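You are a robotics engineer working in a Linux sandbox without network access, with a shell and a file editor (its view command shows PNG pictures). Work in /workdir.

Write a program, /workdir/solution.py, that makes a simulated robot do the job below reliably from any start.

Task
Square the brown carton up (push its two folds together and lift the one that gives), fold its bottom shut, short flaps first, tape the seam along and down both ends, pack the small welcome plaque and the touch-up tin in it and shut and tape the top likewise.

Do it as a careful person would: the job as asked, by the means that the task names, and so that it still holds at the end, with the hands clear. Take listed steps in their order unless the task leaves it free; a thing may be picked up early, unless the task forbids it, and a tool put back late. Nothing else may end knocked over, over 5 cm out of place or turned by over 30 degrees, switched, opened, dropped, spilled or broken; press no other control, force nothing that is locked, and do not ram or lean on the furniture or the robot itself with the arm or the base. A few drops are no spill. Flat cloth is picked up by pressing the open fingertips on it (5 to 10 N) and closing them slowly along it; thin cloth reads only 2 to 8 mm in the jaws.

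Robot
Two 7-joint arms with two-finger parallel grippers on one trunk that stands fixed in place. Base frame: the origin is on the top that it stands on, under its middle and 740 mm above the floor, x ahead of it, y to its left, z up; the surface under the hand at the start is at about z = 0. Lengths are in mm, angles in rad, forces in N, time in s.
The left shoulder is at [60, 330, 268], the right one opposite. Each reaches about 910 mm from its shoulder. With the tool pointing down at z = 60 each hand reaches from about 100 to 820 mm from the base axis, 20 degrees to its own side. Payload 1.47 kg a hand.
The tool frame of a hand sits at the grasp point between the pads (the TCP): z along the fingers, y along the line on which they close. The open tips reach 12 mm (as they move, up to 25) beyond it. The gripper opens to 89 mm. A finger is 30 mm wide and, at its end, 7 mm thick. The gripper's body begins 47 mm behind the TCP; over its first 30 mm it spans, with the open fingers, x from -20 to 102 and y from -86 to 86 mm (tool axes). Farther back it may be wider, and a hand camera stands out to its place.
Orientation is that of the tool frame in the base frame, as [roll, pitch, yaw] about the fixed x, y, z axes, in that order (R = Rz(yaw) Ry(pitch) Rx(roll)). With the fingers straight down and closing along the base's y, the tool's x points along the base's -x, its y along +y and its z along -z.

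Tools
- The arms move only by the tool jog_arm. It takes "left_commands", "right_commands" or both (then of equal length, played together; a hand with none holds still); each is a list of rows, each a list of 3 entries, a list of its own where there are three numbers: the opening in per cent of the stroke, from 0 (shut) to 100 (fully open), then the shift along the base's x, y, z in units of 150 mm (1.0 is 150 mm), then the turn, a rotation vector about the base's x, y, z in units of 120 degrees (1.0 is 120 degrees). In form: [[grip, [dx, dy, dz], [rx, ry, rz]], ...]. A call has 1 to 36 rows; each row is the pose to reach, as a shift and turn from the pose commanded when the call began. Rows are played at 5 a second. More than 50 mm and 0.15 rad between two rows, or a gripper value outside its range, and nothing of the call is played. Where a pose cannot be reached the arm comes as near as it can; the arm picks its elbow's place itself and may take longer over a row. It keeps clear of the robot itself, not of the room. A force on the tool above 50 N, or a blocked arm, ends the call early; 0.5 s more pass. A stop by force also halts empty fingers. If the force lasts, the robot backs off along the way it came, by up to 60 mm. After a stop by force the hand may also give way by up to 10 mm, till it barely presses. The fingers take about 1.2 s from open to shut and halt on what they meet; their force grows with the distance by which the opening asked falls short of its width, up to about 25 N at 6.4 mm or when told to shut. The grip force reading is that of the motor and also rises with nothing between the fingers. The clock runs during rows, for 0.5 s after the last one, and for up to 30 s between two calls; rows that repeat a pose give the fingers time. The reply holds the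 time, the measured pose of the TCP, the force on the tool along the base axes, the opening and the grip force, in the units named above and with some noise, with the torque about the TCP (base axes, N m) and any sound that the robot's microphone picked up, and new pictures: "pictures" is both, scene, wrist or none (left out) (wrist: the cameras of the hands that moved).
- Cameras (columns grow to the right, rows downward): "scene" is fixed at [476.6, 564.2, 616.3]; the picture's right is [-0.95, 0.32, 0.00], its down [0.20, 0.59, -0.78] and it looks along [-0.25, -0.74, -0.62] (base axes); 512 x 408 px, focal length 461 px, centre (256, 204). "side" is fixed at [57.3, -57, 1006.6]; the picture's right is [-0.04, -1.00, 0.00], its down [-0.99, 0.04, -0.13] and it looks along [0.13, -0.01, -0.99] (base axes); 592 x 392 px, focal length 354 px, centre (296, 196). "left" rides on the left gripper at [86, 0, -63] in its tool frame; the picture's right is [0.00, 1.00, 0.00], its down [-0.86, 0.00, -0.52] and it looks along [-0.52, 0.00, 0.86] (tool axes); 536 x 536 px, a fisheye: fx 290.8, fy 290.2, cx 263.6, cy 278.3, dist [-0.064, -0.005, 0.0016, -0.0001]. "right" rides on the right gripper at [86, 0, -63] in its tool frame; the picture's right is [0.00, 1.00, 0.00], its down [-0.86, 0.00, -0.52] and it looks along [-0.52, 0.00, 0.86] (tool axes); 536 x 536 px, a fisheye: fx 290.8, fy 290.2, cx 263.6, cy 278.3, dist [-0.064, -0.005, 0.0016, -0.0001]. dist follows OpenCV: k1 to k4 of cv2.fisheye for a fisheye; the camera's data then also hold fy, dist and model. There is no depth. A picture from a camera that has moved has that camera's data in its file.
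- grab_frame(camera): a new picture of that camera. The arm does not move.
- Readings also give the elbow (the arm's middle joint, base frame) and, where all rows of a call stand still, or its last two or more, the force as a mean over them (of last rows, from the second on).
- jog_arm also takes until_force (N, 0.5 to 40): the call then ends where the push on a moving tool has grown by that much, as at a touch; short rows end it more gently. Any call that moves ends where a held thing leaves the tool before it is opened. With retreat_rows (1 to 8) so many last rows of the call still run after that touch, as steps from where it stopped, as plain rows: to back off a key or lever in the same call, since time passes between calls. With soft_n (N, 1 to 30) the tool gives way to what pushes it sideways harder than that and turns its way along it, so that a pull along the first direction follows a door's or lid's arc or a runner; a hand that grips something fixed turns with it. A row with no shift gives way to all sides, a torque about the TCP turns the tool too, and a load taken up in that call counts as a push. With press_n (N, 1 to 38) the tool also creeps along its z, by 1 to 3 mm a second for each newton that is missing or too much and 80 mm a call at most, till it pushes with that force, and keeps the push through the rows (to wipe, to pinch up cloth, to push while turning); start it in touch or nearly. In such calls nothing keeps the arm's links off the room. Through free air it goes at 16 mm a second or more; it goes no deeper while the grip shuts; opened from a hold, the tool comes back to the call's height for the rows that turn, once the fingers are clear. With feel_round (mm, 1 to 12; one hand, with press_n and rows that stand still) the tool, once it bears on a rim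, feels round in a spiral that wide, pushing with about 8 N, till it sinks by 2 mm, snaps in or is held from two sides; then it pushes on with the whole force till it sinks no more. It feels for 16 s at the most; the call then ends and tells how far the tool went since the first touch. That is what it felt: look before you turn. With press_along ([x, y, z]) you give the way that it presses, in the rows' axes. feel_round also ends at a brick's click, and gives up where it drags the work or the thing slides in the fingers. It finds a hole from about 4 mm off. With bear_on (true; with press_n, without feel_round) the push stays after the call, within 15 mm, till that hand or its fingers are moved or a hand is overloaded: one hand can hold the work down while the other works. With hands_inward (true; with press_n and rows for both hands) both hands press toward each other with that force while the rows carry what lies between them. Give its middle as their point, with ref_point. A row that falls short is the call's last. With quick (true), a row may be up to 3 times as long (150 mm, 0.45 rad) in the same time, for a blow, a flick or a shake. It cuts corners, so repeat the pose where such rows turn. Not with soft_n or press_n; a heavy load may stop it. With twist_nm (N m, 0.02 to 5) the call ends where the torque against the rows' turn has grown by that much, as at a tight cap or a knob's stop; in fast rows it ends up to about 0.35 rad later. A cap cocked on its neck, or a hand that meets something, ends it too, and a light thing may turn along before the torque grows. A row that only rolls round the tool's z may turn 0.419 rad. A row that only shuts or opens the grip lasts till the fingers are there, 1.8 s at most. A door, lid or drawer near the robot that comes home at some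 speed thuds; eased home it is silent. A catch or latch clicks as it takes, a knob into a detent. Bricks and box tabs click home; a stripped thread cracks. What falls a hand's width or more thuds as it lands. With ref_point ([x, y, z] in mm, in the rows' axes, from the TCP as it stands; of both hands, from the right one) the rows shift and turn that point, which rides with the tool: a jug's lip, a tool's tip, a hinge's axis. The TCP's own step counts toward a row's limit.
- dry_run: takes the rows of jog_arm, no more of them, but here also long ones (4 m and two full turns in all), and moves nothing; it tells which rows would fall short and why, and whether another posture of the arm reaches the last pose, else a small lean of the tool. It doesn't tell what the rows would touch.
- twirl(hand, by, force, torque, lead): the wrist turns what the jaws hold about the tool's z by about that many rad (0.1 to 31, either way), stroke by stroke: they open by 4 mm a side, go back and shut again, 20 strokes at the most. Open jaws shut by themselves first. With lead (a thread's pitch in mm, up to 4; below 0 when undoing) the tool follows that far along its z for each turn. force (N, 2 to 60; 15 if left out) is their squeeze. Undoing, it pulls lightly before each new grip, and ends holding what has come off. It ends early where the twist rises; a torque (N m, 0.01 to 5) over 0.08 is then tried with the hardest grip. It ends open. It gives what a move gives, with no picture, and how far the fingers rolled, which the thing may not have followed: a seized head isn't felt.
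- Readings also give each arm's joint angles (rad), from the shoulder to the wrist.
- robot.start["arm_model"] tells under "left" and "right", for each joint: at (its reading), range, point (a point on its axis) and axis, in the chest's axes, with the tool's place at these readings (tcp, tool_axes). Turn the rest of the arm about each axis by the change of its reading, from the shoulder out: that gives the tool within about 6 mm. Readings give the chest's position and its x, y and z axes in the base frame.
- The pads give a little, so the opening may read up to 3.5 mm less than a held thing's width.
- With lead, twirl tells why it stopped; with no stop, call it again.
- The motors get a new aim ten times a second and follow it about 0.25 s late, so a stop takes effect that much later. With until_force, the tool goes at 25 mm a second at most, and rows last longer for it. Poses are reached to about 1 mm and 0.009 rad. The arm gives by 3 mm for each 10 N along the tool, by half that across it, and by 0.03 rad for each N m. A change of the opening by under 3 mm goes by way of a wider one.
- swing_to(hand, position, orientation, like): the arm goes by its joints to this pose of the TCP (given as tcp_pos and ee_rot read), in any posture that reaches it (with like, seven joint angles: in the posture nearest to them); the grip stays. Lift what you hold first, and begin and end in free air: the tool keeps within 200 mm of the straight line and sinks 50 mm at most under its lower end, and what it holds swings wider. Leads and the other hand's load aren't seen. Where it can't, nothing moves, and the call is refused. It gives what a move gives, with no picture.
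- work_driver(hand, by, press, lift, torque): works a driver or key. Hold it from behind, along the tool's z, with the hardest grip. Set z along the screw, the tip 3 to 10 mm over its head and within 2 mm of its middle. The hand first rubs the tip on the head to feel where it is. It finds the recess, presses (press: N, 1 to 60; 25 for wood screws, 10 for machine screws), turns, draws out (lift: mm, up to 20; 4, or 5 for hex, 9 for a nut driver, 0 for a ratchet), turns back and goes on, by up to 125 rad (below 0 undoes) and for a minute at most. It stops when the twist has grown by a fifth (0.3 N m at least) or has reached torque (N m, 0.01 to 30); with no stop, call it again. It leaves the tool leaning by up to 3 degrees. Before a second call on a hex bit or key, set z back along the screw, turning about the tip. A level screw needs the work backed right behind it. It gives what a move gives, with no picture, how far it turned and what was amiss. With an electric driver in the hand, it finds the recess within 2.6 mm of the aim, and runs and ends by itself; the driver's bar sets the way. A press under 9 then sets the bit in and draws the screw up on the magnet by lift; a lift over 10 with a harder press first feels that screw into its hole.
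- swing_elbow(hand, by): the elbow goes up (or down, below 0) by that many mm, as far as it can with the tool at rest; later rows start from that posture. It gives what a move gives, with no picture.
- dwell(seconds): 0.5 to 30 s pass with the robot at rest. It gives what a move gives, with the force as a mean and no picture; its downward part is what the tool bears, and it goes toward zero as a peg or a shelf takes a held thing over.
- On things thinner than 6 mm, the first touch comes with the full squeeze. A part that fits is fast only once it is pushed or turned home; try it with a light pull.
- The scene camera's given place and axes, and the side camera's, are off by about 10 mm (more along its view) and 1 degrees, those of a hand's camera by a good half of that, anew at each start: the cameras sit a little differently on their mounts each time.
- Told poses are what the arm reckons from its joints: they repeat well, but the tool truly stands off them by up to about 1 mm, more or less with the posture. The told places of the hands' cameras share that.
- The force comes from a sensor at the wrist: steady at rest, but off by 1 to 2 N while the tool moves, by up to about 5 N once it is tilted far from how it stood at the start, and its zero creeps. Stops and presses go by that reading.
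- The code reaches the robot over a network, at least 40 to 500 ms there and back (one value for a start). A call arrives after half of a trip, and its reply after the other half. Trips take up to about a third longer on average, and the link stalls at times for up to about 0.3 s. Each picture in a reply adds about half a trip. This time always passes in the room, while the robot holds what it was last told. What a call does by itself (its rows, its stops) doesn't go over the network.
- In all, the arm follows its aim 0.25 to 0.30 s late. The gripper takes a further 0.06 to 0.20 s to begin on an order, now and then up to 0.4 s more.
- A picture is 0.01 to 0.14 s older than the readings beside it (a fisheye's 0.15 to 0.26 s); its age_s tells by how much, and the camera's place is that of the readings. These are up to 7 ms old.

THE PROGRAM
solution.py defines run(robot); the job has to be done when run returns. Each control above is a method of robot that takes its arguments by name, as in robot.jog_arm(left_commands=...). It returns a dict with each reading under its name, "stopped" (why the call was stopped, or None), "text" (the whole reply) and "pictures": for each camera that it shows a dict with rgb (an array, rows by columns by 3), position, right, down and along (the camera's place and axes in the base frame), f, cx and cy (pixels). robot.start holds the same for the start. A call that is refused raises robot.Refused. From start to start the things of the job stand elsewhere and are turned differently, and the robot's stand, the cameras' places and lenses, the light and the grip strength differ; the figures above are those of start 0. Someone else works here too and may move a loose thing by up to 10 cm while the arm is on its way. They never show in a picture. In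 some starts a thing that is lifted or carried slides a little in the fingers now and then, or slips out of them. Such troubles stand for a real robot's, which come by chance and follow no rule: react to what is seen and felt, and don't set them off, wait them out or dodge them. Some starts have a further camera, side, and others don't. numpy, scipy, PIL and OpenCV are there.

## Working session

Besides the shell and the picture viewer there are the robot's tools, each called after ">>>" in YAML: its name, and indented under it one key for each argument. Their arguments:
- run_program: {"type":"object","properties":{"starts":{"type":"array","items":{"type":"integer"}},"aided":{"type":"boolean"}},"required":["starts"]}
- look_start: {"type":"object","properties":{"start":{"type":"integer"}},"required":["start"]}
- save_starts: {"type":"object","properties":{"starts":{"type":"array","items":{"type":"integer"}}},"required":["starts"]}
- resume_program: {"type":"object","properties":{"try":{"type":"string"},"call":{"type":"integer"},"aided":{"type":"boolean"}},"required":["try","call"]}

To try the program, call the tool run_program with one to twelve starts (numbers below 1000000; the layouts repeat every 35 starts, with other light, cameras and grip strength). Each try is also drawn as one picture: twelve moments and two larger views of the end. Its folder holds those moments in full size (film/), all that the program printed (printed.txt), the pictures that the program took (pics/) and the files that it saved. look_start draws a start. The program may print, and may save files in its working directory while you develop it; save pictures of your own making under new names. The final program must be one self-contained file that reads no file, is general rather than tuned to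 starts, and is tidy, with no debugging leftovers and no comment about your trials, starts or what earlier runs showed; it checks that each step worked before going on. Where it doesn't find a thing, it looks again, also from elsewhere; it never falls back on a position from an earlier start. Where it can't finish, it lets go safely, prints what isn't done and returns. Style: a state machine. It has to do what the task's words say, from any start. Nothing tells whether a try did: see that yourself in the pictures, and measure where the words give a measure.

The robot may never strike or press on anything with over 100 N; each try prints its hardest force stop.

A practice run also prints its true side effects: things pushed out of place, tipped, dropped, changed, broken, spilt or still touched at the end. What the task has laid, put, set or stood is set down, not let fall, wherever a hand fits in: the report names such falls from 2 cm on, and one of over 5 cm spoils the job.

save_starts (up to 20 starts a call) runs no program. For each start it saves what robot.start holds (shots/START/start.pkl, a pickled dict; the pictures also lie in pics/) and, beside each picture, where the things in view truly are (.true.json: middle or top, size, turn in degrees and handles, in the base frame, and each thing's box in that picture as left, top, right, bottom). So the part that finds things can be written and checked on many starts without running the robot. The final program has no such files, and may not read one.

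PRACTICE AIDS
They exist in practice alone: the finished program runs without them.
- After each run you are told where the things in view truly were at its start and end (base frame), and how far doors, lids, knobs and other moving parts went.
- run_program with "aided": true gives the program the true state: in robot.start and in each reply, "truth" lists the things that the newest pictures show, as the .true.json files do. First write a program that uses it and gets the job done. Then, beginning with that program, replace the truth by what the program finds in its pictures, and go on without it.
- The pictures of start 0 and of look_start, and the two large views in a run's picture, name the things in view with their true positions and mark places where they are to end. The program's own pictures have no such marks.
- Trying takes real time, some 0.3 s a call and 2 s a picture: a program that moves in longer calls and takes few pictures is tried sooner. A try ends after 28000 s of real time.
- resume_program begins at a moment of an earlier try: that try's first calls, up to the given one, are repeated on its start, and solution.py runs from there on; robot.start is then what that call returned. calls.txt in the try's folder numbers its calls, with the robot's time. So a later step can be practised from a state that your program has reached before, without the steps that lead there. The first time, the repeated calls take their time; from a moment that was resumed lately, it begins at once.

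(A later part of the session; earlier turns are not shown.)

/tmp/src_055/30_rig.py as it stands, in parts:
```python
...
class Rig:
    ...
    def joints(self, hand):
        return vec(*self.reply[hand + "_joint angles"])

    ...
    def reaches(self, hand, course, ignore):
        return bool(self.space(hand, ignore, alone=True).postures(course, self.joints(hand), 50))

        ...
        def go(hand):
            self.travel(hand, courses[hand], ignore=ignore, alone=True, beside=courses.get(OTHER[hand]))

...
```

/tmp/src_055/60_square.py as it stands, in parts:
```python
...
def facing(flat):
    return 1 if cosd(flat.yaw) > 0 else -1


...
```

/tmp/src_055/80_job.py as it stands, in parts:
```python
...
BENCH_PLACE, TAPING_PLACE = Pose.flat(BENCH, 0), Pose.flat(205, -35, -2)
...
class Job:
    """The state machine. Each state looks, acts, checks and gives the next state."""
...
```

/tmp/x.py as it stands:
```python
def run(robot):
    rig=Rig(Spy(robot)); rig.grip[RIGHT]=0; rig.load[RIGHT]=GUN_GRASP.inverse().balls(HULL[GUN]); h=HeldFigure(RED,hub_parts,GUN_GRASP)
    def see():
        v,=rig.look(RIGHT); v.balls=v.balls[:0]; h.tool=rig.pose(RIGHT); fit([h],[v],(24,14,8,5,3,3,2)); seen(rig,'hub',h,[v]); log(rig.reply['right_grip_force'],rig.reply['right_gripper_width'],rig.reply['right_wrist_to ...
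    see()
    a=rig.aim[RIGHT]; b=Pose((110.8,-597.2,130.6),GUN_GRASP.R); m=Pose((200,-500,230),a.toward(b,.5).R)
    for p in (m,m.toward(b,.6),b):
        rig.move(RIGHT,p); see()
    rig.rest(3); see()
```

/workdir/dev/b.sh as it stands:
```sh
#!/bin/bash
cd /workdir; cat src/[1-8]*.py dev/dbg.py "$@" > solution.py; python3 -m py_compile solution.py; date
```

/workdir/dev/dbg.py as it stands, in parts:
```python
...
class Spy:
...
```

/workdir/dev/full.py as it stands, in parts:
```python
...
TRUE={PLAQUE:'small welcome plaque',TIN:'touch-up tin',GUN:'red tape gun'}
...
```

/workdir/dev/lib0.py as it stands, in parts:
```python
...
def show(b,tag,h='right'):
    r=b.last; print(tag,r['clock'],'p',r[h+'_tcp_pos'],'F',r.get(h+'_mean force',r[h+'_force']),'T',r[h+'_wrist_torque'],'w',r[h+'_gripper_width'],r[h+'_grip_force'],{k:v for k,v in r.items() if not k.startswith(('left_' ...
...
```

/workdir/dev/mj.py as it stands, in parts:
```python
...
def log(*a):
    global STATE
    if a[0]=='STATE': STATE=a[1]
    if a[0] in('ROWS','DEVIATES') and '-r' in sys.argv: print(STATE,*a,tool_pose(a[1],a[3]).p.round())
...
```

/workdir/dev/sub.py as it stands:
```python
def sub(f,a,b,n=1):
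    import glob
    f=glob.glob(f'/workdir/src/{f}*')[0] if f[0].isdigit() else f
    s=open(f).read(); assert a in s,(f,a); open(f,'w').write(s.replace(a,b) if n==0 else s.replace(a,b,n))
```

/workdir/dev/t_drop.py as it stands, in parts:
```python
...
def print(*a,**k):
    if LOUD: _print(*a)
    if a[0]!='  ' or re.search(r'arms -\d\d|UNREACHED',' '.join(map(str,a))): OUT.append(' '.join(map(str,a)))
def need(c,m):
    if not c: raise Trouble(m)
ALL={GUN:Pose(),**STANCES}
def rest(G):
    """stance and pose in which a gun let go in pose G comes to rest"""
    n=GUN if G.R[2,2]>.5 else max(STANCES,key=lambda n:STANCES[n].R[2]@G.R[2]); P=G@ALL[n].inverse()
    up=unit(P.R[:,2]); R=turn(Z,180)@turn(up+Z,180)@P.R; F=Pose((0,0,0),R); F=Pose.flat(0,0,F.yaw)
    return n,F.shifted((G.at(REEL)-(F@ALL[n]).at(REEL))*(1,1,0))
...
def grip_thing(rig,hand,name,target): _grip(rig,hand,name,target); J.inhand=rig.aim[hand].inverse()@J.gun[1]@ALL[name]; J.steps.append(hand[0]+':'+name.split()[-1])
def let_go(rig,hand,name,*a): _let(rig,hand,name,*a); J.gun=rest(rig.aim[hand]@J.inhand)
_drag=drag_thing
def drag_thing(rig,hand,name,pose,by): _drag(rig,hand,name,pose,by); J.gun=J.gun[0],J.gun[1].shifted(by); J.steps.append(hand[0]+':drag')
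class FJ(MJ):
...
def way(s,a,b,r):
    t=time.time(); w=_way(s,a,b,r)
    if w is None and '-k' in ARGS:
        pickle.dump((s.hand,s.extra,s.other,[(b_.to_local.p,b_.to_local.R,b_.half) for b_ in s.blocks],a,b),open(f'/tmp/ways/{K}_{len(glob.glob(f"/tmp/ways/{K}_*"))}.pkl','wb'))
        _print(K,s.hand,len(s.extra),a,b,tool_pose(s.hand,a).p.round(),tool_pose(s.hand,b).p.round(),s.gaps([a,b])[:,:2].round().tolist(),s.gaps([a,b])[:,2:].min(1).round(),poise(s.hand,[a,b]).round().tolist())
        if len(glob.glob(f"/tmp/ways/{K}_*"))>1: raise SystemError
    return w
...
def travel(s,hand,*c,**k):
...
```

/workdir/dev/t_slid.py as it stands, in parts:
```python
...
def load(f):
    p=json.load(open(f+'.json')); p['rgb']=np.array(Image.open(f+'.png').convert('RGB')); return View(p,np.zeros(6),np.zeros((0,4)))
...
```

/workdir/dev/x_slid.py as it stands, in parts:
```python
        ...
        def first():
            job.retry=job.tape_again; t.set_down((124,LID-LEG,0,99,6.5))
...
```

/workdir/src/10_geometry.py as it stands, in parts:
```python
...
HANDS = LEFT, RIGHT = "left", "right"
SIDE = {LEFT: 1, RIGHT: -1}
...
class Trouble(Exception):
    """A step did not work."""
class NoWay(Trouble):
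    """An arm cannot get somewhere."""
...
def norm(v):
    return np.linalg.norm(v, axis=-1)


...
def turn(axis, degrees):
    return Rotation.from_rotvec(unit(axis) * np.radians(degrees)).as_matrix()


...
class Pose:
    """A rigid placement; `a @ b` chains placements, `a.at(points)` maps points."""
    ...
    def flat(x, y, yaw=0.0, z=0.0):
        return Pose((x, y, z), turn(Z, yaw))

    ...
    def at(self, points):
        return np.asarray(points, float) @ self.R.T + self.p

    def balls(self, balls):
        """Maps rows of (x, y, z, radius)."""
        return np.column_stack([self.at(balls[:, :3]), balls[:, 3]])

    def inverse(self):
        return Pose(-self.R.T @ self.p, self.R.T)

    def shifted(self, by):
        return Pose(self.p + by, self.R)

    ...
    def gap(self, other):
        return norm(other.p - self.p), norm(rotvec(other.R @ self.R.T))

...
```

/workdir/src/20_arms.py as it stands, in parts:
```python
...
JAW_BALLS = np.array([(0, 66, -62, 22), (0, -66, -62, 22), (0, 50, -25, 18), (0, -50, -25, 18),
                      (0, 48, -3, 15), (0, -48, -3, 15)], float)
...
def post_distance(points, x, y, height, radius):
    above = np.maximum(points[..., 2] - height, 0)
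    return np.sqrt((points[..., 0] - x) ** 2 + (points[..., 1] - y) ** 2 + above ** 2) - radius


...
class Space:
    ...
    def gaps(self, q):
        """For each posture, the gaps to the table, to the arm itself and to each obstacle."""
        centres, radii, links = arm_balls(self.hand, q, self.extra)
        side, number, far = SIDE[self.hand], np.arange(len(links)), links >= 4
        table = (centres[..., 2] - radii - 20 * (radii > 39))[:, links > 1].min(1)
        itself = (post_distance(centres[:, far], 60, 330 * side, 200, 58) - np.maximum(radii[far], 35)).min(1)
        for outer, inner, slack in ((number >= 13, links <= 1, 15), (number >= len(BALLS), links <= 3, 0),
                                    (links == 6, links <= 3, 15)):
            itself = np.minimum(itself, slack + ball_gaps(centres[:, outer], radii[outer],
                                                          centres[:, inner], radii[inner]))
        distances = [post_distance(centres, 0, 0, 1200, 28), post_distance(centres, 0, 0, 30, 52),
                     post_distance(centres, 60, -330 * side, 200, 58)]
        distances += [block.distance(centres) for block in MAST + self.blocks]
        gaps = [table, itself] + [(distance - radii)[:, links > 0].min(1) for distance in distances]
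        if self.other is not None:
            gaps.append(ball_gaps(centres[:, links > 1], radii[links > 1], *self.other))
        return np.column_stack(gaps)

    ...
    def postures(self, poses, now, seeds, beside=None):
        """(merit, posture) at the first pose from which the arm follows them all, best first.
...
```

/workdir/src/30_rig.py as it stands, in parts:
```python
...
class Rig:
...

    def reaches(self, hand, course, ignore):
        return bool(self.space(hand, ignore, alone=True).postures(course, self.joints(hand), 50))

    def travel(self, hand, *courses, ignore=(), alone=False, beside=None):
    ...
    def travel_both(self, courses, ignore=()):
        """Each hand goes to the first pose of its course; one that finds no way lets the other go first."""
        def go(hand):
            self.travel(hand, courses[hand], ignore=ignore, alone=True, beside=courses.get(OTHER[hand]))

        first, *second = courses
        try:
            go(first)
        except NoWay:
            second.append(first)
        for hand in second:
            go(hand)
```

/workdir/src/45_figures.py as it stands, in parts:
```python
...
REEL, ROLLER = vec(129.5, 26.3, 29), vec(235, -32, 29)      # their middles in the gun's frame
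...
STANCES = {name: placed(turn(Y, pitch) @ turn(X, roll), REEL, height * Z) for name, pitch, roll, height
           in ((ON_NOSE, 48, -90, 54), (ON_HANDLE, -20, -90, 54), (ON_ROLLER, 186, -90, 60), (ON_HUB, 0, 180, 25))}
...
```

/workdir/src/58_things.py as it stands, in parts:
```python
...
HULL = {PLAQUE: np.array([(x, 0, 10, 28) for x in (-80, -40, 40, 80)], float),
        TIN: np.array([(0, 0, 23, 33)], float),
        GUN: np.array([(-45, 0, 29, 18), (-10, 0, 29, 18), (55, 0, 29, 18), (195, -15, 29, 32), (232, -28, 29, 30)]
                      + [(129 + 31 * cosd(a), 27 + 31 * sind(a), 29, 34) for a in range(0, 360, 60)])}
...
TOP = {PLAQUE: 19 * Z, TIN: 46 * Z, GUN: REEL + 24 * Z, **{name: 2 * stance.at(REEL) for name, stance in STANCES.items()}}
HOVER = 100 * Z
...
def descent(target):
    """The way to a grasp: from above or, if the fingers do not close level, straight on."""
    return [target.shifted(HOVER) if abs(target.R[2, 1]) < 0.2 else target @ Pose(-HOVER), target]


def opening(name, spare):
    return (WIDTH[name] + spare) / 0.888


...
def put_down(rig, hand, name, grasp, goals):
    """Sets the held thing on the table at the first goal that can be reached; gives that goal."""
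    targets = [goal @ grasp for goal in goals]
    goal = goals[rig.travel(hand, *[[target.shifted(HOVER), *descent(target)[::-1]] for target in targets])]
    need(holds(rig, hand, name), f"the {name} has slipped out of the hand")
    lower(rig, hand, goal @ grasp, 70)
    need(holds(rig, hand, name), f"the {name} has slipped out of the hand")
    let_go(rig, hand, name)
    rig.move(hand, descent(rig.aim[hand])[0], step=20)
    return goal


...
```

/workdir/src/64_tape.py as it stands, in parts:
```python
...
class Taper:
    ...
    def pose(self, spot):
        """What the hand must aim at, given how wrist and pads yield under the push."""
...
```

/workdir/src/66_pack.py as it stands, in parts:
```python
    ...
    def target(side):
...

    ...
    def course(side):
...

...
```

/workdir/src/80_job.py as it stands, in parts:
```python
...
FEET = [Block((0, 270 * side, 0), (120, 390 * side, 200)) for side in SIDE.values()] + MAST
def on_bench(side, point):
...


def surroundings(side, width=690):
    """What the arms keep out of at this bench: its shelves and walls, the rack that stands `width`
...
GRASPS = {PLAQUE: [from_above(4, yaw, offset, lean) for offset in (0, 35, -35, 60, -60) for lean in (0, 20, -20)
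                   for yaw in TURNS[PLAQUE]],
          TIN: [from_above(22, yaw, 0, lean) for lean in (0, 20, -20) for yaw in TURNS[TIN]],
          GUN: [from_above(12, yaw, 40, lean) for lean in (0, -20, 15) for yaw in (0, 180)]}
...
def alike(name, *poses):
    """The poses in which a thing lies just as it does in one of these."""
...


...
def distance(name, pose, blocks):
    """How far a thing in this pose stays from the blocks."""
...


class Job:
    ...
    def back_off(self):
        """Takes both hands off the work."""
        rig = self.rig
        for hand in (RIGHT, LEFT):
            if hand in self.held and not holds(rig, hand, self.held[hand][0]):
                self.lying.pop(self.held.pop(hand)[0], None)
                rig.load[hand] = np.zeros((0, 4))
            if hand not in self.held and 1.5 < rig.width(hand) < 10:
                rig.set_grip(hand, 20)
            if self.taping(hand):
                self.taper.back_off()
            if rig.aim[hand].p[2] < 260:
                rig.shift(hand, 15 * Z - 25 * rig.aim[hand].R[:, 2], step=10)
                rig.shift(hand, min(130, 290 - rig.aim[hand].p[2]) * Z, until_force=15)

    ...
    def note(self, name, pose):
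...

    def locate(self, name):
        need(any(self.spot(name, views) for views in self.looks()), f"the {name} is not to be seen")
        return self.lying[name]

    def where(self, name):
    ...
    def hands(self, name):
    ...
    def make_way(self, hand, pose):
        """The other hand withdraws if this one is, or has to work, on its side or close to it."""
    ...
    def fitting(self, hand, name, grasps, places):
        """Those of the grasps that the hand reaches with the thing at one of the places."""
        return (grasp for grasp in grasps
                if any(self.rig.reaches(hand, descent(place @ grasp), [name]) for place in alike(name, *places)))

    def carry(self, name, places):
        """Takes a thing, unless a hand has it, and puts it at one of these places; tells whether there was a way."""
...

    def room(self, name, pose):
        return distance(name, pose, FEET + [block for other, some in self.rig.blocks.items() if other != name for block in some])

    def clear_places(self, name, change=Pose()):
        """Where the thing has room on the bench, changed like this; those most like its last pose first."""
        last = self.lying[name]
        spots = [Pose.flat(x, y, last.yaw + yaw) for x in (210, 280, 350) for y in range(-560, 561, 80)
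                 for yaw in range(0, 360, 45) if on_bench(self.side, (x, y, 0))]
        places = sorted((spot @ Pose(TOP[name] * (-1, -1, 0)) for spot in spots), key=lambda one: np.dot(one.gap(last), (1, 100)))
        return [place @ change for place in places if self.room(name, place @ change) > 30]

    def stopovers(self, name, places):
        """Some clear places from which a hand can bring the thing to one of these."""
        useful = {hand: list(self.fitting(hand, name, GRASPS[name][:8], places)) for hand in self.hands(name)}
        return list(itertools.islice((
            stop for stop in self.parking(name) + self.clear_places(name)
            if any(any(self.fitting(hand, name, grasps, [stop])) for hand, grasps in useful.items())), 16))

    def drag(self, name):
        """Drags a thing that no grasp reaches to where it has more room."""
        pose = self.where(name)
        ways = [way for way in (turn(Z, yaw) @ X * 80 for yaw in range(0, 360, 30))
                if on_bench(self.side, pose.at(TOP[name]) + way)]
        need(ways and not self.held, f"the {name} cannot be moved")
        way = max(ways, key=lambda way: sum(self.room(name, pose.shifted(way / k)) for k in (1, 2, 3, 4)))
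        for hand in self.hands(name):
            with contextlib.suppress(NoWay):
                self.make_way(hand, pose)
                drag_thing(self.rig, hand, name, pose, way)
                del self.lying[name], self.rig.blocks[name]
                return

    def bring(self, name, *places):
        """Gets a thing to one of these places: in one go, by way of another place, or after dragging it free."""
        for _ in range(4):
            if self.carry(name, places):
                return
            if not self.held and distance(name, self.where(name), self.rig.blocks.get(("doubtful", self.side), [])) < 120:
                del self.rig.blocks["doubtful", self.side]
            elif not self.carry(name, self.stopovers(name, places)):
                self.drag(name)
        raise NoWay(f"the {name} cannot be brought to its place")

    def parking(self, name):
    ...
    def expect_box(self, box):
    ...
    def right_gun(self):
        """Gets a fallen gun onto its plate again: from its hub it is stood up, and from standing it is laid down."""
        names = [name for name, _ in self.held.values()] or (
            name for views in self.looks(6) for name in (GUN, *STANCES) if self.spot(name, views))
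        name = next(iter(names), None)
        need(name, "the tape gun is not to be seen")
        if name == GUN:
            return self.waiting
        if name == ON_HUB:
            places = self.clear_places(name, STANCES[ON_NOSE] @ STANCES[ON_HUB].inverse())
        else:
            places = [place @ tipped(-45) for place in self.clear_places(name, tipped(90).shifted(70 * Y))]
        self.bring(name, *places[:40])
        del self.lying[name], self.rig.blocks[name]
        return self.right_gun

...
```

```bash
cd /workdir && cat > /tmp/ed.py <<'EOF'
exec(open('dev/sub.py').read())
sub('20','post_distance(centres, 60, -330 * side, 200, 58)]','post_distance(centres, 60, -330 * side, 260, 58)]')
sub('30','''    def reaches(self, hand, course, ignore):
        return bool(self.space(hand, ignore, alone=True).postures(course, self.joints(hand), 50))
''','''    def reaches(self, hand, course, ignore, load):
        """Whether the hand could follow the course with this load if the other arm made way."""
        space = self.space(hand, ignore, alone=True)
        space.extra = np.vstack([JAW_BALLS * (1, 0.8, 1, 1), load])
        return bool(space.postures(course, self.joints(hand), 50))
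''')
sub('30','''        first, *second = courses
''','''        first, *second = sorted(courses, key=lambda hand: SIDE[hand] * self.aim[hand].p[1] > -60)
''')
sub('30','''        """Each hand goes to the first pose of its course; one that finds no way lets the other go first."""''','''        """Each hand goes to the first pose of its course. One that is on the other's side goes first;
        one that finds no way lets the other go."""''')
sub('58','''    targets = [goal @ grasp for goal in goals]
    goal = goals[rig.travel(hand, *[[target.shifted(HOVER), *descent(target)[::-1]] for target in targets])]
''','''    goal = goals[rig.travel(hand, *[visit(goal @ grasp) for goal in goals])]
''')
sub('58','''def opening(''','''def visit(target):
    """The way down with a thing and off again without it."""
    return [target.shifted(HOVER), *descent(target)[::-1]]


def opening(''')
sub('80','''        return (grasp for grasp in grasps
                if any(self.rig.reaches(hand, descent(place @ grasp), [name]) for place in alike(name, *places)))
''','''        return (grasp for grasp in grasps
                if any(self.rig.reaches(hand, visit(place @ grasp), [name], grasp.inverse().balls(HULL[name]))
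                       for place in alike(name, *places)))
''')
EOF
python3 /tmp/ed.py; export OMP_NUM_THREADS=1; (timeout 570 python3 dev/t_drop.py "[0,26,34]+list(range(60,160,2))" > /tmp/d0.txt 2>&1 &) ; timeout 570 python3 dev/t_drop.py "[3,31,41,43]+list(range(61,160,2))" > /tmp/d1.txt 2>&1; sleep 3; cat /tmp/d0.txt /tmp/d1.txt | wc -l; cat /tmp/d0.txt /tmp/d1.txt | grep -c drag;  cat /tmp/d0.txt /tmp/d1.txt | awk 'NF>13 || /FAIL/ || /[3-9][0-9]s/' | cut -c1-220
```

```text
58
14
FAIL 34 T gun [ 301. -278.] 13 l:drag r:drag 180s 5 the tape gun cannot be brought to its place
ok   82  roller [ 156. -228.] 147 r:drag r:roller r:gun r:gun 117s 1 the tape gun on its roller cannot be moved
ok   92  hub [184. 220.] 14 r:drag l:hub r:drag l:nose r:gun r:gun 30s 0
ok   3  gun [211. 184.] 10 l:drag l:gun r:gun r:gun 52s 0
ok   41  handle [ 183. -406.] -143 r:handle r:handle r:gun 52s 0
ok   43  hub [310. 326.] -167 l:hub r:nose r:gun r:gun 35s 0
ok   107  hub [ 126. -442.] -4 r:drag r:hub r:nose r:gun r:gun 16s 0
FAIL 109 T hub [ 268. -340.] -144 l:hub l:drag l:drag l:drag l:drag l:drag l:drag l:drag l:drag l:drag l:drag l:drag l:drag l:drag l:drag l:drag l:drag 124s 4 the tape gun on its nose cannot be brought to its place
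ok   121  hub [283. 272.] -146 l:hub r:nose r:gun r:gun 32s 0
```

```bash
cd /workdir && export OMP_NUM_THREADS=1; python3 - <<'EOF'
exec(open('/workdir/dev/sub.py').read())
sub('/workdir/dev/t_drop.py',"J.steps.append(hand[0]+':drag')","J.steps.append(hand[0]+':drag'); show(by)")
sub('/workdir/dev/t_drop.py',"J.gun=rest(rig.aim[hand]@J.inhand)","J.gun=rest(rig.aim[hand]@J.inhand); show()")
sub('/workdir/dev/t_drop.py',"_drag=drag_thing","""def show(*a):
    if '-s' in ARGS:
        _print('    ',J.steps[-1],J.gun[0],(J.gun[1]@ALL[J.gun[0]]).at(REEL).round(),round(J.gun[1].yaw),*a)
        if len(J.steps)>5: raise SystemError
_drag=drag_thing""")
EOF
(timeout 200 python3 dev/t_drop.py "[109,92]" -s -n > /tmp/d0.txt 2>&1 &) ; timeout 200 python3 dev/t_drop.py "[82,34]" -s -n -k > /tmp/d1.txt 2>&1; sleep 5; cut -c1-300 /tmp/d0.txt /tmp/d1.txt
```

```text
     r:drag tape gun on its roller [ 225. -268.   60.] 147 [ 69.28 -40.     0.  ]
82 right 17 [ 1.72 -1.75 -0.64  2.84 -0.78  2.03 -1.08] [ 0.4  -0.51 -0.61  2.66 -1.03  1.44 -2.27] [ 223. -267.  201.] [ 283. -551.  189.] [[87.0, 52.0], [99.0, 94.0]] [18. 51.] [[37.0, 254.0], [335.0, 196.0]]
82 right 17 [ 1.72 -1.75 -0.64  2.84 -0.78  2.03 -1.08] [-0.47 -0.43  0.18  2.7  -0.79  1.15 -2.47] [ 223. -267.  201.] [ 283. -551.  189.] [[87.0, 52.0], [99.0, 94.0]] [18. 51.] [[37.0, 254.0], [347.0, 196.0]]
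   NoWay right ['goal', 'fetch', 'take'] 1 [ 216. -325.   31.] [ 0.72  0.17 -0.67] None 0s
   NoWay left ['bring', 'carry', 'take'] 2 [ 220. -324.   34.] [ 0.  0. -1.] [(1.0, -31.0, 0.05), (1.08, -35.0, 0.06)] 0s
   NoWay left ['bring', 'carry', 'take'] 3 [ 220. -324.   34.] [ 0.  0. -1.] [(1.0, -31.0, 0.05), (1.08, -35.0, 0.06)] 0s
     l:drag tape gun [ 261. -209.   29.] 13 [-40.    69.28   0.  ]
   NoWay left ['drag', 'drag_thing', 'drag_thing'] 16 [ 196. -215.  177.] [ 0.  0. -1.] [(1.32, -17.0, 0.06), (1.32, -17.0, 0.06)] 3s
```

```bash
cd /workdir && export OMP_NUM_THREADS=1; (timeout 100 python3 -u dev/t_drop.py "[109]" -s -n > /tmp/d0.txt 2>&1 &) ; timeout 100 python3 -u dev/t_drop.py "[92]" -s -n -k > /tmp/d1.txt 2>&1; sleep 25; cut -c1-300 /tmp/d0.txt /tmp/d1.txt
```

```text
     l:hub tape gun on its nose [280. 160.  54.] 171
   NoWay left ['bring', 'carry', 'take'] 3 [273. 161. 104.] [ 0.34 -0.06 -0.94] [(0.13, -4.0, 0.11), (0.14, -4.0, 0.12)] 0s
   NoWay right ['bring', 'carry', 'take'] 5 [273. 161. 104.] [ 0.34 -0.06 -0.94] [(1.13, -45.0, 0.04), (1.17, -45.0, 0.05)] 1s
   NoWay left ['bring', 'carry', 'take'] 3 [273. 161. 104.] [ 0.34 -0.06 -0.94] [(0.13, -4.0, 0.11), (0.14, -4.0, 0.12)] 0s
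   NoWay right ['bring', 'carry', 'take'] 5 [273. 161. 104.] [ 0.34 -0.06 -0.94] [(1.13, -45.0, 0.04), (1.17, -45.0, 0.05)] 1s
     r:drag tape gun on its hub [253. 180.  25.] 14 [ 69.28 -40.     0.  ]
   NoWay right ['bring', 'carry', 'take'] 5 [156. 184.  28.] [ 0.72  0.18 -0.67] [(0.56, -21.0, 0.06), (0.56, -22.0, 0.06)] 1s
     l:hub tape gun on its nose [210. 240.  54.] 104
   NoWay right ['bring', 'carry', 'take'] 1 [210. 242. 101.] [ 0.02 -0.08 -1.  ] [(1.47, -16.0, 0.06), (1.46, -16.0, 0.06)] 0s
   NoWay right ['bring', 'carry', 'take'] 1 [210. 242. 101.] [ 0.02 -0.08 -1.  ] [(1.47, -16.0, 0.06), (1.46, -16.0, 0.06)] 0s
     r:drag tape gun on its nose [250. 309.  54.] 104 [40.   69.28  0.  ]
     l:nose tape gun [189. 333.  29.] 107
   NoWay right ['goal', 'fetch', 'take'] 1 [241. 251.  31.] [-0.21  0.71 -0.67] [(0.69, -38.0, 0.09), (0.67, -38.0, 0.1)] 0s
     r:drag tape gun on its hub [253. 180.  25.] 14 [ 69.28 -40.     0.  ]
   NoWay right ['bring', 'carry', 'take'] 5 [156. 184.  28.] [ 0.72  0.18 -0.67] [(0.56, -21.0, 0.06), (0.56, -22.0, 0.06)] 1s
92 left 6 [-0.51 -1.01 -0.12  2.53 -0.    1.47 -0.58] [ 2.12 -0.72 -0.19  3.05 -0.74  1.48  2.59] [250. 460. 330.] [156. 184. 128.] [[305.0, 156.0], [106.0, 28.0]] [126.  15.] [[118.0, 252.0], [375.0, 189.0]]
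     l:hub tape gun on its nose [210. 240.  54.] 104
   NoWay right ['bring', 'carry', 'take'] 1 [210. 242. 101.] [ 0.02 -0.08 -1.  ] [(1.47, -16.0, 0.06), (1.46, -16.0, 0.06)] 0s
   NoWay right ['bring', 'carry', 'take'] 1 [210. 242. 101.] [ 0.02 -0.08 -1.  ] [(1.47, -16.0, 0.06), (1.46, -16.0, 0.06)] 0s
     r:drag tape gun on its nose [250. 309.  54.] 104 [40.   69.28  0.  ]
     l:nose tape gun [189. 333.  29.] 107
   NoWay right ['goal', 'fetch', 'take'] 1 [241. 251.  31.] [-0.21  0.71 -0.67] [(0.69, -38.0, 0.09), (0.67, -38.0, 0.1)] 0s
```

```bash
cd /workdir && cat > /tmp/ed.py <<'EOF'
exec(open('dev/sub.py').read())
s=open('src/80_job.py').read()
a=s.index('    def clear_places('); b=s.index('    def stopovers(')
s=s[:a]+'''    def clear_places(self, name, change=Pose()):
        """Where the thing, changed like this, has room on the bench; roomy places near its last one come first."""
        last, middle = self.lying[name], Pose(TOP[name] * (-1, -1, 0))
        places = [Pose.flat(x, y, last.yaw + yaw) @ middle for x in (210, 280, 350) for y in range(-560, 561, 80)
                  for yaw in range(0, 360, 45) if on_bench(self.side, (x, y, 0))]
        room = {place: self.room(name, place @ change) for place in places}
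        places.sort(key=lambda place: np.dot(place.gap(last), (1, 100)) - 4 * min(room[place], 90))
        return [place @ change for place in places if room[place] > 35]

'''+s[b:]
a=s.index('        ways = [way for way in (turn(Z'); b=s.index('        for hand in self.hands(name):\n            with contextlib.suppress(NoWay):\n                self.make_way(hand, pose)')
s=s[:a]+'''        ways = [turn(Z, yaw) @ X * length for yaw in range(0, 360, 30) for length in (40, 80)]
        way = max([0 * X] + [way for way in ways if on_bench(self.side, pose.at(TOP[name]) + way)],
                  key=lambda way: sum(self.room(name, pose.shifted(way / k)) for k in (1, 2, 3)))
        need(way.any() and not self.held, f"the {name} cannot be moved")
'''+s[b:]
open('src/80_job.py','w').write(s)
EOF
python3 /tmp/ed.py; export OMP_NUM_THREADS=1; (timeout 570 python3 dev/t_drop.py "[82,92]+list(range(122,260,2))" > /tmp/d0.txt 2>&1 &) ; timeout 570 python3 dev/t_drop.py "[109]+list(range(123,260,2))" > /tmp/d1.txt 2>&1; sleep 3; cat /tmp/d0.txt /tmp/d1.txt | wc -l; cat /tmp/d0.txt /tmp/d1.txt | grep -c drag;  cat /tmp/d0.txt /tmp/d1.txt | awk 'NF>13 || /FAIL/ || /[3-9][0-9]s/' | cut -c1-220; grep -n "mount\|MOUNT" runs/072_start1136/log.txt | head -3; grep -n "STATE\|TROUBLE" runs/072_start1136/log.txt | tail -22 | head -10; sed -n '/^25[2-9] /p;/^26[0-4] /p' runs/072_start1136/log.txt | cut -c1-200
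```

```text
41
9
FAIL 82  roller [ 156. -228.] 147 r:drag r:drag r:drag r:drag r:drag r:drag r:drag r:drag r:drag r:drag r:drag r:drag r:drag r:drag r:drag r:drag r:drag r:drag r:drag 108s 5 the tape gun on its roller cannot be brought t
FAIL 92  hub [184. 220.] 14 r:drag 66s 5 the tape gun on its hub cannot be moved
ok   140  hub [ 227. -422.] 79 r:hub r:nose r:gun r:gun 34s 1 the right arm finds no way to [ 200. -237.  485.]
FAIL 148  hub [ 193. -278.] -13 r:drag 64s 5 the tape gun on its hub cannot be moved
ok   109 T hub [ 268. -340.] -144 l:hub l:drag l:drag l:nose r:gun 15s 0
ok   125  handle [ 192. -532.] 36 r:handle r:gun 62s 0
ok   135  hub [299. 357.] 80 r:hub r:hub r:hub r:nose r:gun r:gun 263s 0
ok   137  handle [210. 269.] 124 r:handle r:gun 61s 1    22 lift_thing:60/jog:71 right [218. 257. 204.] room 1.22 clear 18 arms -37 
ok   145  hub [253. 207.] -83 r:hub r:nose r:gun 33s 0
125:STATE fold_short
146:STATE fold_long
175:STATE tack
275:STATE tape
301:TROUBLE the gun is not seen in the hand
305:STATE right_gun
323:STATE tape_again
330:STATE tape
342:TROUBLE the left hand cannot move the tape gun
343:STATE tape_again
252 jog_a 483.2 L[134,6,216] F[1.2,7.0,19.8] w0 W=90 bB=90 fB=90 lB=90 rB=90 K[205,-36,136] p90 r0 y179  ## [1.998, -0.96, -0.38, 2.986, -1.314, 0.927, -1.485] [0.07, -0.13, 0.08]
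253 jog_a 484.1 L[134,6,216] F[1.1,10.0,25.1] w0 W=90 bB=90 fB=90 lB=90 rB=90 K[205,-36,136] p90 r0 y179  ## [1.997, -0.958, -0.377, 2.988, -1.318, 0.927, -1.482] [0.12, -0.21, 0.13]
254 swing 485.9 L[134,6,216] F[1.1,9.4,25.0] w0 R[210,-135,446] F[-0.1,-0.5,-4.0] w22 W=90 bB=90 fB=90 lB=90 rB=90 K[205,-36,136] p90 r0 y179  ## [1.997, -0.958, -0.377, 2.988, -1.318, 0.927, -1.48] [
255 dwell 487.1 L[134,6,216] F[1.1,9.5,25.1] w0 W=90 bB=90 fB=90 lB=90 rB=90 K[205,-36,136] p90 r0 y179  ## [1.997, -0.958, -0.377, 2.988, -1.318, 0.927, -1.48] [0.09, -0.2, 0.12]
256 grab_frame right 
257 jog_a 493.6 L[134,6,216] F[0.6,7.4,24.4] w0 R[218,179,331] F[0.2,0.2,-0.3] w0 W=90 bB=90 fB=90 lB=90 rB=90 K[205,-36,136] p90 r0 y178  !! heard: thud ## [1.997, -0.956, -0.379, 2.988, -1.321, 0.92
258 dwell 494.7 L[134,6,216] F[0.6,7.3,24.3] w0 W=90 bB=90 fB=90 lB=90 rB=90 K[205,-36,136] p90 r0 y178  ## [1.997, -0.956, -0.379, 2.988, -1.321, 0.922, -1.477] [0.04, -0.18, 0.11]
259 grab_frame right 
260 jog_a 496.0 L[134,6,217] F[-0.7,0.6,1.8] w0 W=90 bB=90 fB=90 lB=90 rB=90 K[204,-36,137] p90 r0 y178  !! stopped in row 1 (right hand): the held thing left the tool; the commanded pose is now the m
261 jog_a 497.5 L[121,21,234] F[0.0,-0.1,-0.5] w0 W=90 bB=90 fB=90 lB=90 rB=90 K[199,-29,137] p90 r0 y178  ## [2.025, -1.061, -0.283, 2.993, -1.169, 1.021, -1.559] [-0.02, -0.08, 0.09]
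262 jog_a 500.4 L[121,21,289] F[0.1,-0.2,-0.3] w0 W=90 bB=90 fB=90 lB=90 rB=90 K[199,-29,137] p90 r0 y178  ## [2.065, -1.105, -0.223, 2.873, -1.044, 1.145, -1.682] [0.0, -0.04, 0.08]
263 swing 503.2 R[260,-150,400] F[-0.3,-0.8,0.1] w0 W=90 bB=90 fB=90 lB=90 rB=90 K[199,-29,137] p90 r0 y178  ## [0.421, -0.86, -0.003, 2.314, 0.349, 1.527, 2.004] [0.09, -0.03, -0.03]
264 swing 506.4 L[289,149,482] F[-0.1,0.1,-0.2] w0 W=90 bB=90 fB=90 lB=90 rB=90 K[199,-29,137] p90 r0 y178  ## [1.246, -0.012, -0.627, 1.297, 0.07, 2.409, 0.141] [0.0, 0.01, -0.04]
```

```bash
cd /workdir && cat > /tmp/ed.py <<'EOF'
exec(open('dev/sub.py').read())
s=open('src/80_job.py').read()
a=s.index('    def room('); b=s.index('    def clear_places(')
s=s[:a]+'''    def obstacles(self, name):
        return FEET + [block for other, some in self.rig.blocks.items() if other != name for block in some]

'''+s[b:]
s=s.replace("room = {place: self.room(name, place @ change) for place in places}","room = {place: distance(name, place @ change, self.obstacles(name)) for place in places}")
a=s.index('    def drag('); b=s.index('    def bring(')
s=s[:a]+'''    def drag(self, name):
        """Drags a thing that cannot be taken to where it can."""
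        pose, blocks = self.where(name), self.obstacles(name)

        def free(way):
            track = pose.at(TOP[name]) * (1, 1, 0) + np.linspace(0, way, 9)
            gaps = np.min([block.distance(track) for block in blocks], 0)
            return on_bench(self.side, track[-1]) and gaps.min() >= min(gaps[0], 70)

        ways = sorted(filter(free, (turn(Z, yaw) @ X * length for yaw in range(0, 360, 30) for length in (60, 120, 180))),
                      key=lambda way: 0.2 * norm(way) - distance(name, pose.shifted(way), blocks))
        way = next((way for way in ways for hand in HANDS
                    if any(self.fitting(hand, name, GRASPS[name][:8], [pose.shifted(way)]))), None)
        for hand in self.hands(name) if way is not None and not self.held else ():
            with contextlib.suppress(NoWay):
                self.make_way(hand, pose)
                drag_thing(self.rig, hand, name, pose, way)
                del self.lying[name], self.rig.blocks[name]
                raise Trouble(f"the {name} had to be dragged free")
        raise NoWay(f"the {name} cannot be moved")

'''+s[b:]
open('src/80_job.py','w').write(s)
EOF
python3 /tmp/ed.py; grep -n "mount" dev/dbg.py dev/full.py; cat dev/full.py; sed -n 60,100p dev/dbg.py; grep -n "seen\|SEEN" runs/072_start1136/log.txt | head -3; sed -n 1,42p runs/072_start1136/log.txt | cut -c1-150 | grep -v "^[0-9]"; cat runs/072_start1138/log.txt | sed -n '/^19[4-9] /p;/^20[0-1] /p' | cut -c1-170; ls /tmp/*.py
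```

```text
dev/full.py:21:    pickle.dump((camera,p,v.mount.copy(),v.balls,v.truth,{h:(s.pose(h).p,s.pose(h).R) for h in HANDS}),open(f'view_{s.robot.n:03d}.pkl','wb')); return v
def draw(v,figs):
    im=np.clip(np.exp(v.light)-6,0,255); im=(255*(im/255)**.7).astype(np.uint8).copy()
    for f in figs:
        W,n=f.outline(v); px=v.pixels(W@f.corners(f.values)); o,ok=find_edges(v,f.colour,px,n,4)
        for p,g in zip(px,ok&(abs(o)<2)): cv2.circle(im,tuple(np.round(p).astype(int).tolist()),1,(0,255,0) if g else (255,0,255),-1)
    return im
TRUE={PLAQUE:'small welcome plaque',TIN:'touch-up tin',GUN:'red tape gun'}
def seen(rig,name,f,views):
    r={'truth':list({t['name']:t for v in views for t in getattr(v,'truth',None) or []}.values())}; e=''
    try:
        if name=='box': T=true_box(r)
        elif name==CARTON: K,_=true_K(r); T=Pose.flat(*K.at((0,85,0))[:2],K.yaw)
        else: t=thing(r,TRUE[name]); T=Pose.flat(*(t['handles'][0] if 'handles' in t else t['centre'])[:2],t['yaw'])
        e=f'err {(f.pose.p-T.p)[:2].round(1)} {0 if name==TIN else wrap(f.pose.yaw-T.yaw,180):.1f}' if f else f'true {T.p}'
    except Exception: pass
    log('SEE',name,*((f.values.round(0),f'match {f.match:.2f}/{f.seen}') if f else ['NONE']),len(views),e)
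    cv2.imwrite(f'see_{rig.robot.n:03d}_{name[:4]}.jpg',np.hstack([draw(v,[f] if f else []) for v in views[-2:]])[...,::-1])
_picture=Rig.picture
def picture(s,camera):
    v=_picture(s,camera); v.truth=s.robot.last.get('truth'); p=dict(s.robot.last['pictures'][camera]); p['rgb']=cv2.imencode('.png',np.asarray(p['rgb'],np.uint8))[1]
    pickle.dump((camera,p,v.mount.copy(),v.balls,v.truth,{h:(s.pose(h).p,s.pose(h).R) for h in HANDS}),open(f'view_{s.robot.n:03d}.pkl','wb')); return v
Rig.picture=picture
def run(robot):
    import traceback
    try: Job(Spy(robot)).run()
    except Exception: print(traceback.format_exc()[-900:]); log(traceback.format_exc())
    a,b=np.array([p[0] for p in P]),np.array([p[1] for p in P])
    A=np.vstack([a-a.mean(0)]+[60*np.array(d[0]) for d in D]); Bv=np.vstack([b-b.mean(0)]+[60*np.array(d[1]) for d in D])
    R=Rotation.align_vectors(Bv,A)[0].as_matrix()
    return Pose(b.mean(0)-R@a.mean(0),R),th
def true_box(r):
    K,th=true_K(r); y=K.R[:,1]*np.sign(K.R[1,1])
    return Pose.flat(K.p[0],K.p[1],np.degrees(np.arctan2(-y[0],y[1])),K.p[2])
def true_thing(rig,name):
    for cam in (None,'side','scene','left','right'):
        if cam: rig.robot.grab_frame(camera=cam); rig.rest()
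        t=thing(rig.reply,name)
        if t: return Pose.flat(*(t['handles'][0] if 'handles' in t else t['centre'])[:2],t['yaw'],t['centre'][2])
301:TROUBLE the gun is not seen in the hand
STATE survey
SEE carton [136.  76. 167.] match 0.99/525 6 err [ 0.4 -0.1] 0.2
SEE tape gun [ 231.  544. -174.] match 0.93/142 6 err [-2.5 -0.1] 0.4
SEE plaque [ 244. -165.    5.] match 0.94/309 6 err [1.1 1.7] -0.1
SEE tin [  73. -163.   -0.] match 1.00/66 6 err [0.6 2.7] 0.0
SEE carton [136.  77. 167.] match 0.98/528 6 err [-0.   0.8] 0.0
SEE tape gun [ 233.  546. -174.] match 0.93/143 6 err [-0.8  1.5] 0.3
SEE plaque [ 244. -165.    5.] match 0.95/308 6 err [0.6 1.9] -0.0
SEE tin [  72. -164.   -0.] match 1.00/66 6 err [-0.   2.3] 0.0
STATE clear_bench
SEE plaque [ 242. -166.    5.] match 0.87/115 1 err [-1.1  0.6] -0.0
194 jog_a 359.0 L[208,46,205] F[-1.1,0.6,16.9] w91 W=90 bB=90 fB=90 lB=90 rB=90 K[207,-35,136] p90 r0 y-2  ## [-0.202, -1.091, 0.738, 2.845, 1.335, 1.548, -1.957] [0.1, -
195 swing 361.0 L[208,46,205] F[-0.9,0.5,16.8] w91 R[118,-543,332] F[-0.5,-0.4,0.3] w23 W=90 bB=90 fB=90 lB=90 rB=90 K[207,-35,136] p90 r0 y-2  !! heard: thud ## [-0.204,
196 swing 362.1 L[209,46,209] F[-0.1,-1.0,9.5] w91 R[155,-505,373] F[8.2,12.0,9.1] w0 W=90 bB=85 fB=86 lB=90 rB=90 K[207,-36,136] p90 r-0 y-2  !! stopped (right hand): th
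197 jog_a 363.7 L[212,60,234] F[0.7,1.0,3.7] w89 W=90 bB=57 fB=59 lB=88 rB=88 K[207,-26,136] p90 r-0 y-4  !! stopped in row 4 (left hand): the held thing left the tool; t
198 jog_a 364.5 L[213,61,242] F[0.0,0.3,0.4] w88 W=90 bB=52 fB=52 lB=88 rB=88 K[207,-26,137] p90 r0 y-4  ## [-0.218, -1.091, 0.6, 2.786, 1.201, 1.618, -1.922] [0.03, 0.04
199 jog_a 367.0 L[213,61,289] F[0.3,0.4,0.4] w88 W=90 bB=52 fB=52 lB=88 rB=88 K[207,-26,137] p90 r0 y-4  ## [-0.229, -1.087, 0.511, 2.679, 1.126, 1.695, -1.848] [0.0, 0.0
200 swing 368.1 L[212,61,359] F[0.4,0.2,0.5] w88 W=90 bB=52 fB=52 lB=88 rB=88 K[207,-26,137] p90 r0 y-4  ## [-0.19, -1.018, 0.396, 2.496, 1.03, 1.758, -1.728] [0.03, 0.04
201 swing 370.7 L[239,103,380] F[-0.3,0.3,0.5] w88 W=90 bB=52 fB=52 lB=88 rB=88 K[207,-26,137] p90 r0 y-4  ## [-0.436, -1.176, 0.623, 2.185, 0.635, 1.817, -0.089] [-0.05,
/tmp/20_old.py
/tmp/d.py
/tmp/d2.py
/tmp/dv.py
/tmp/e.py
/tmp/ed.py
/tmp/g.py
/tmp/gf.py
/tmp/h.py
/tmp/inj.py
/tmp/k.py
/tmp/m.py
/tmp/o.py
/tmp/p.py
/tmp/p2.py
/tmp/p3.py
/tmp/q.py
/tmp/r.py
/tmp/s.py
/tmp/sw.py
/tmp/t.py
/tmp/t1.py
/tmp/t2.py
/tmp/t3.py
/tmp/u.py
/tmp/x.py
```

```bash
cd /workdir && cat > /tmp/ed.py <<'EOF'
exec(open('dev/sub.py').read())
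sub('80','''    def locate(self, name):''','''    def forget(self, *names):
        for name in names:
            self.lying.pop(name, None)
            self.rig.blocks.pop(name, None)

    def locate(self, name):''')
sub('80','''                del self.lying[name], self.rig.blocks[name]
''','''                self.forget(name)
''')
sub('80','''                self.lying.pop(self.held.pop(hand)[0], None)
''','''                self.forget(self.held.pop(hand)[0])
''')
sub('80','''        del self.lying[name], self.rig.blocks[name]
        return self.right_gun''','''        return self.right_gun''')
sub('80','''        need(name, "the tape gun is not to be seen")
''','''        need(name, "the tape gun is not to be seen")
        self.forget(*STANCES.keys() - {name})
''')
EOF
python3 /tmp/ed.py; cat > dev/mkfall.py <<'EOF'
"""mkfall.py RUNFOLDER CALL WAITING_STATE: writes /tmp/x.py, a run() that takes the job up after a fall of the gun"""
import sys,re,glob,pickle
d,call,state=sys.argv[1],int(sys.argv[2]),sys.argv[3]
M={}
for f in sorted(glob.glob(f'runs/{d}/view_*.pkl')):
    if int(f[-7:-4])<=call: v=pickle.load(open(f,'rb')); M[v[0]]=v[2].tolist()
L=open(f'runs/{d}/log.txt').read(); L=L[:L.index(f'\n{call} ')]
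num=lambda s:[float(x) for x in s.split()]
flat=num(re.findall(r'SEE carton \[(.*?)\]',L)[0]); home=num(re.findall(r'SEE tape gun \[(.*?)\]',L)[1]); top='STATE pack_plaque' in L
open('/tmp/x.py','w').write(f'''
def run(robot):
    import traceback
    try:
        job=Job(Spy(robot)); rig=job.rig; job.side=facing(Pose.flat(*{flat})); rig.blocks=surroundings(job.side,max(690,abs({home[1]})+115))
        job.end={'top' if top else 'bottom'!r}; job.expect_box(TAPING_PLACE.shifted({'LID' if top else 'ON_FLAPS'}*Z)); job.gun_home=Pose.flat(*{home})
        for h,m in {M}.items(): rig.mounts[h][:]=m
        if job.end=='bottom':
            for n in (PLAQUE,TIN): job.note(n,job.parking(n)[0])
        job.waiting=job.{state}; job.survey=job.right_gun
        job.turn_upright=None
        job.run()
    except Exception: print(traceback.format_exc()[-900:]); log(traceback.format_exc())
TRUE.update({{n:'red tape gun' for n in STANCES}})
''')
EOF
python3 dev/mkfall.py 072_start1136 262 tape_again && dev/b.sh dev/full.py /tmp/x.py; export OMP_NUM_THREADS=1; (timeout 570 python3 dev/t_drop.py "[82,92,148,34]+list(range(162,260,2))" > /tmp/d0.txt 2>&1 &)
```

```text
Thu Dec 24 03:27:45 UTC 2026
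```

>>> resume_program:
  try: "072_start1136"
  call: 262
  aided: true

```text
start 1136: the program ran to its end; ended at 986 s after 246 calls; force stops 0; side effects: none; picture: runs/073_start1136/film.png
truly, at the start (base frame, mm): brown carton middle [136.0, 77.0, 2.0], turned 76.0 degrees; small welcome plaque middle [243.0, -167.0, 10.0], turned 5.0 degrees; brown carton inside top [179.0, 66.0, 89.0], turned 76.0 degrees; touch-up tin middle [72.0, -166.0, 23.0], turned -110.0 degrees; brown carton back bottom flap middle [267.0, 220.0, 12.0], turned to 0.0 degrees (shut 90.0, open 0.0); brown carton right bottom flap middle [271.0, 255.0, 5.0], turned to -0.0 degrees (shut 90.0, open 0.0); brown carton back wall middle [176.0, 242.0, 12.0], turned to 178.0 degrees (shut 90.0, open 0.0); brown carton front bottom flap middle [227.0, 54.0, 2.0], turned to 0.0 degrees (shut 90.0, open 0.0); brown carton right wall middle [184.0, 276.0, 5.0], turned to 2.0 degrees (shut 90.0, open 0.0); brown carton left bottom flap middle [215.0, 21.0, 9.0], turned to 0.0 degrees (shut 90.0, open 0.0)
truly, at the end (base frame, mm): brown carton middle [285.0, -33.0, 137.0], turned 87.0 degrees; small welcome plaque middle [-256.0, -280.0, 10.0], turned -180.0 degrees; brown carton inside top [198.0, -29.0, 181.0], turned 87.0 degrees; touch-up tin middle [-165.0, -200.0, 23.0], turned 70.0 degrees; brown carton left bottom flap middle [195.0, -107.0, 183.0], turned to 90.0 degrees (shut 90.0, open 0.0); brown carton front bottom flap middle [242.0, -31.0, 187.0], turned to 89.6 degrees (shut 90.0, open 0.0); brown carton right bottom flap middle [202.0, 50.0, 183.0], turned to 90.0 degrees (shut 90.0, open 0.0); brown carton back bottom flap middle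 [155.0, -27.0, 187.0], turned to 90.3 degrees (shut 90.0, open 0.0); brown carton left wall middle [193.0, -151.0, 137.0], turned to 90.0 degrees (shut 90.0, open 0.0); brown carton right wall middle [204.0, 93.0, 137.0], turned to 90.0 degrees (shut 90.0, open 0.0); brown carton back wall middle [112.0, -25.0, 137.0], turned to 90.0 degrees (shut 90.0, open 0.0); brown carton left top flap middle [193.0, -151.0, 47.0], turned to 0.0 degrees (shut 90.0, open 0.0); brown carton right top flap middle [204.0, 92.0, 47.0], turned to 0.8 degrees (shut 90.0, open 0.0); brown carton front top flap middle [285.0, -33.0, 43.0], turned to 0.4 degrees (shut 90.0, open 0.0); brown carton back top flap middle [113.0, -25.0, 43.0], turned to 1.3 degrees (shut 90.0, open 0.0)
truly, parts that move: brown carton back bottom flap turns from 90 (shut) to 0 (open) degrees: 0 at the start, -1.5 to 90.3 on the way, 90.3 at the end; brown carton right bottom flap turns from 90 (shut) to 0 (open) degrees: -0 at the start, -0 to 146.1 on the way, 90 at the end; brown carton back wall turns from 90 (shut) to 0 (open) degrees: 178 at the start, 71.2 to 178 on the way, 90 at the end; brown carton front bottom flap turns from 90 (shut) to 0 (open) degrees: 0 at the start, -1.5 to 90.3 on the way, 89.6 at the end; brown carton right wall turns from 90 (shut) to 0 (open) degrees: 2 at the start, 2 to 108.8 on the way, 90 at the end; brown carton left bottom flap turns from 90 (shut) to 0 (open) degrees: 0 at the start, 0 to 147.8 on the way, 90 at the end; brown carton left wall turns from 90 (shut) to 0 (open) degrees: 2 at the start, 2 to 108.8 on the way, 90 at the end; brown carton back top flap turns from 90 (shut) to 0 (open) degrees: 0 at the start, -0.3 to 2.5 on the way, 1.3 at the end
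tape (bottom): the tape gun had to be dragged free
tape (bottom): the tape gun had to be dragged free
tape (bottom): the tape gun has slipped out of the hand
The carton is packed and taped.
```

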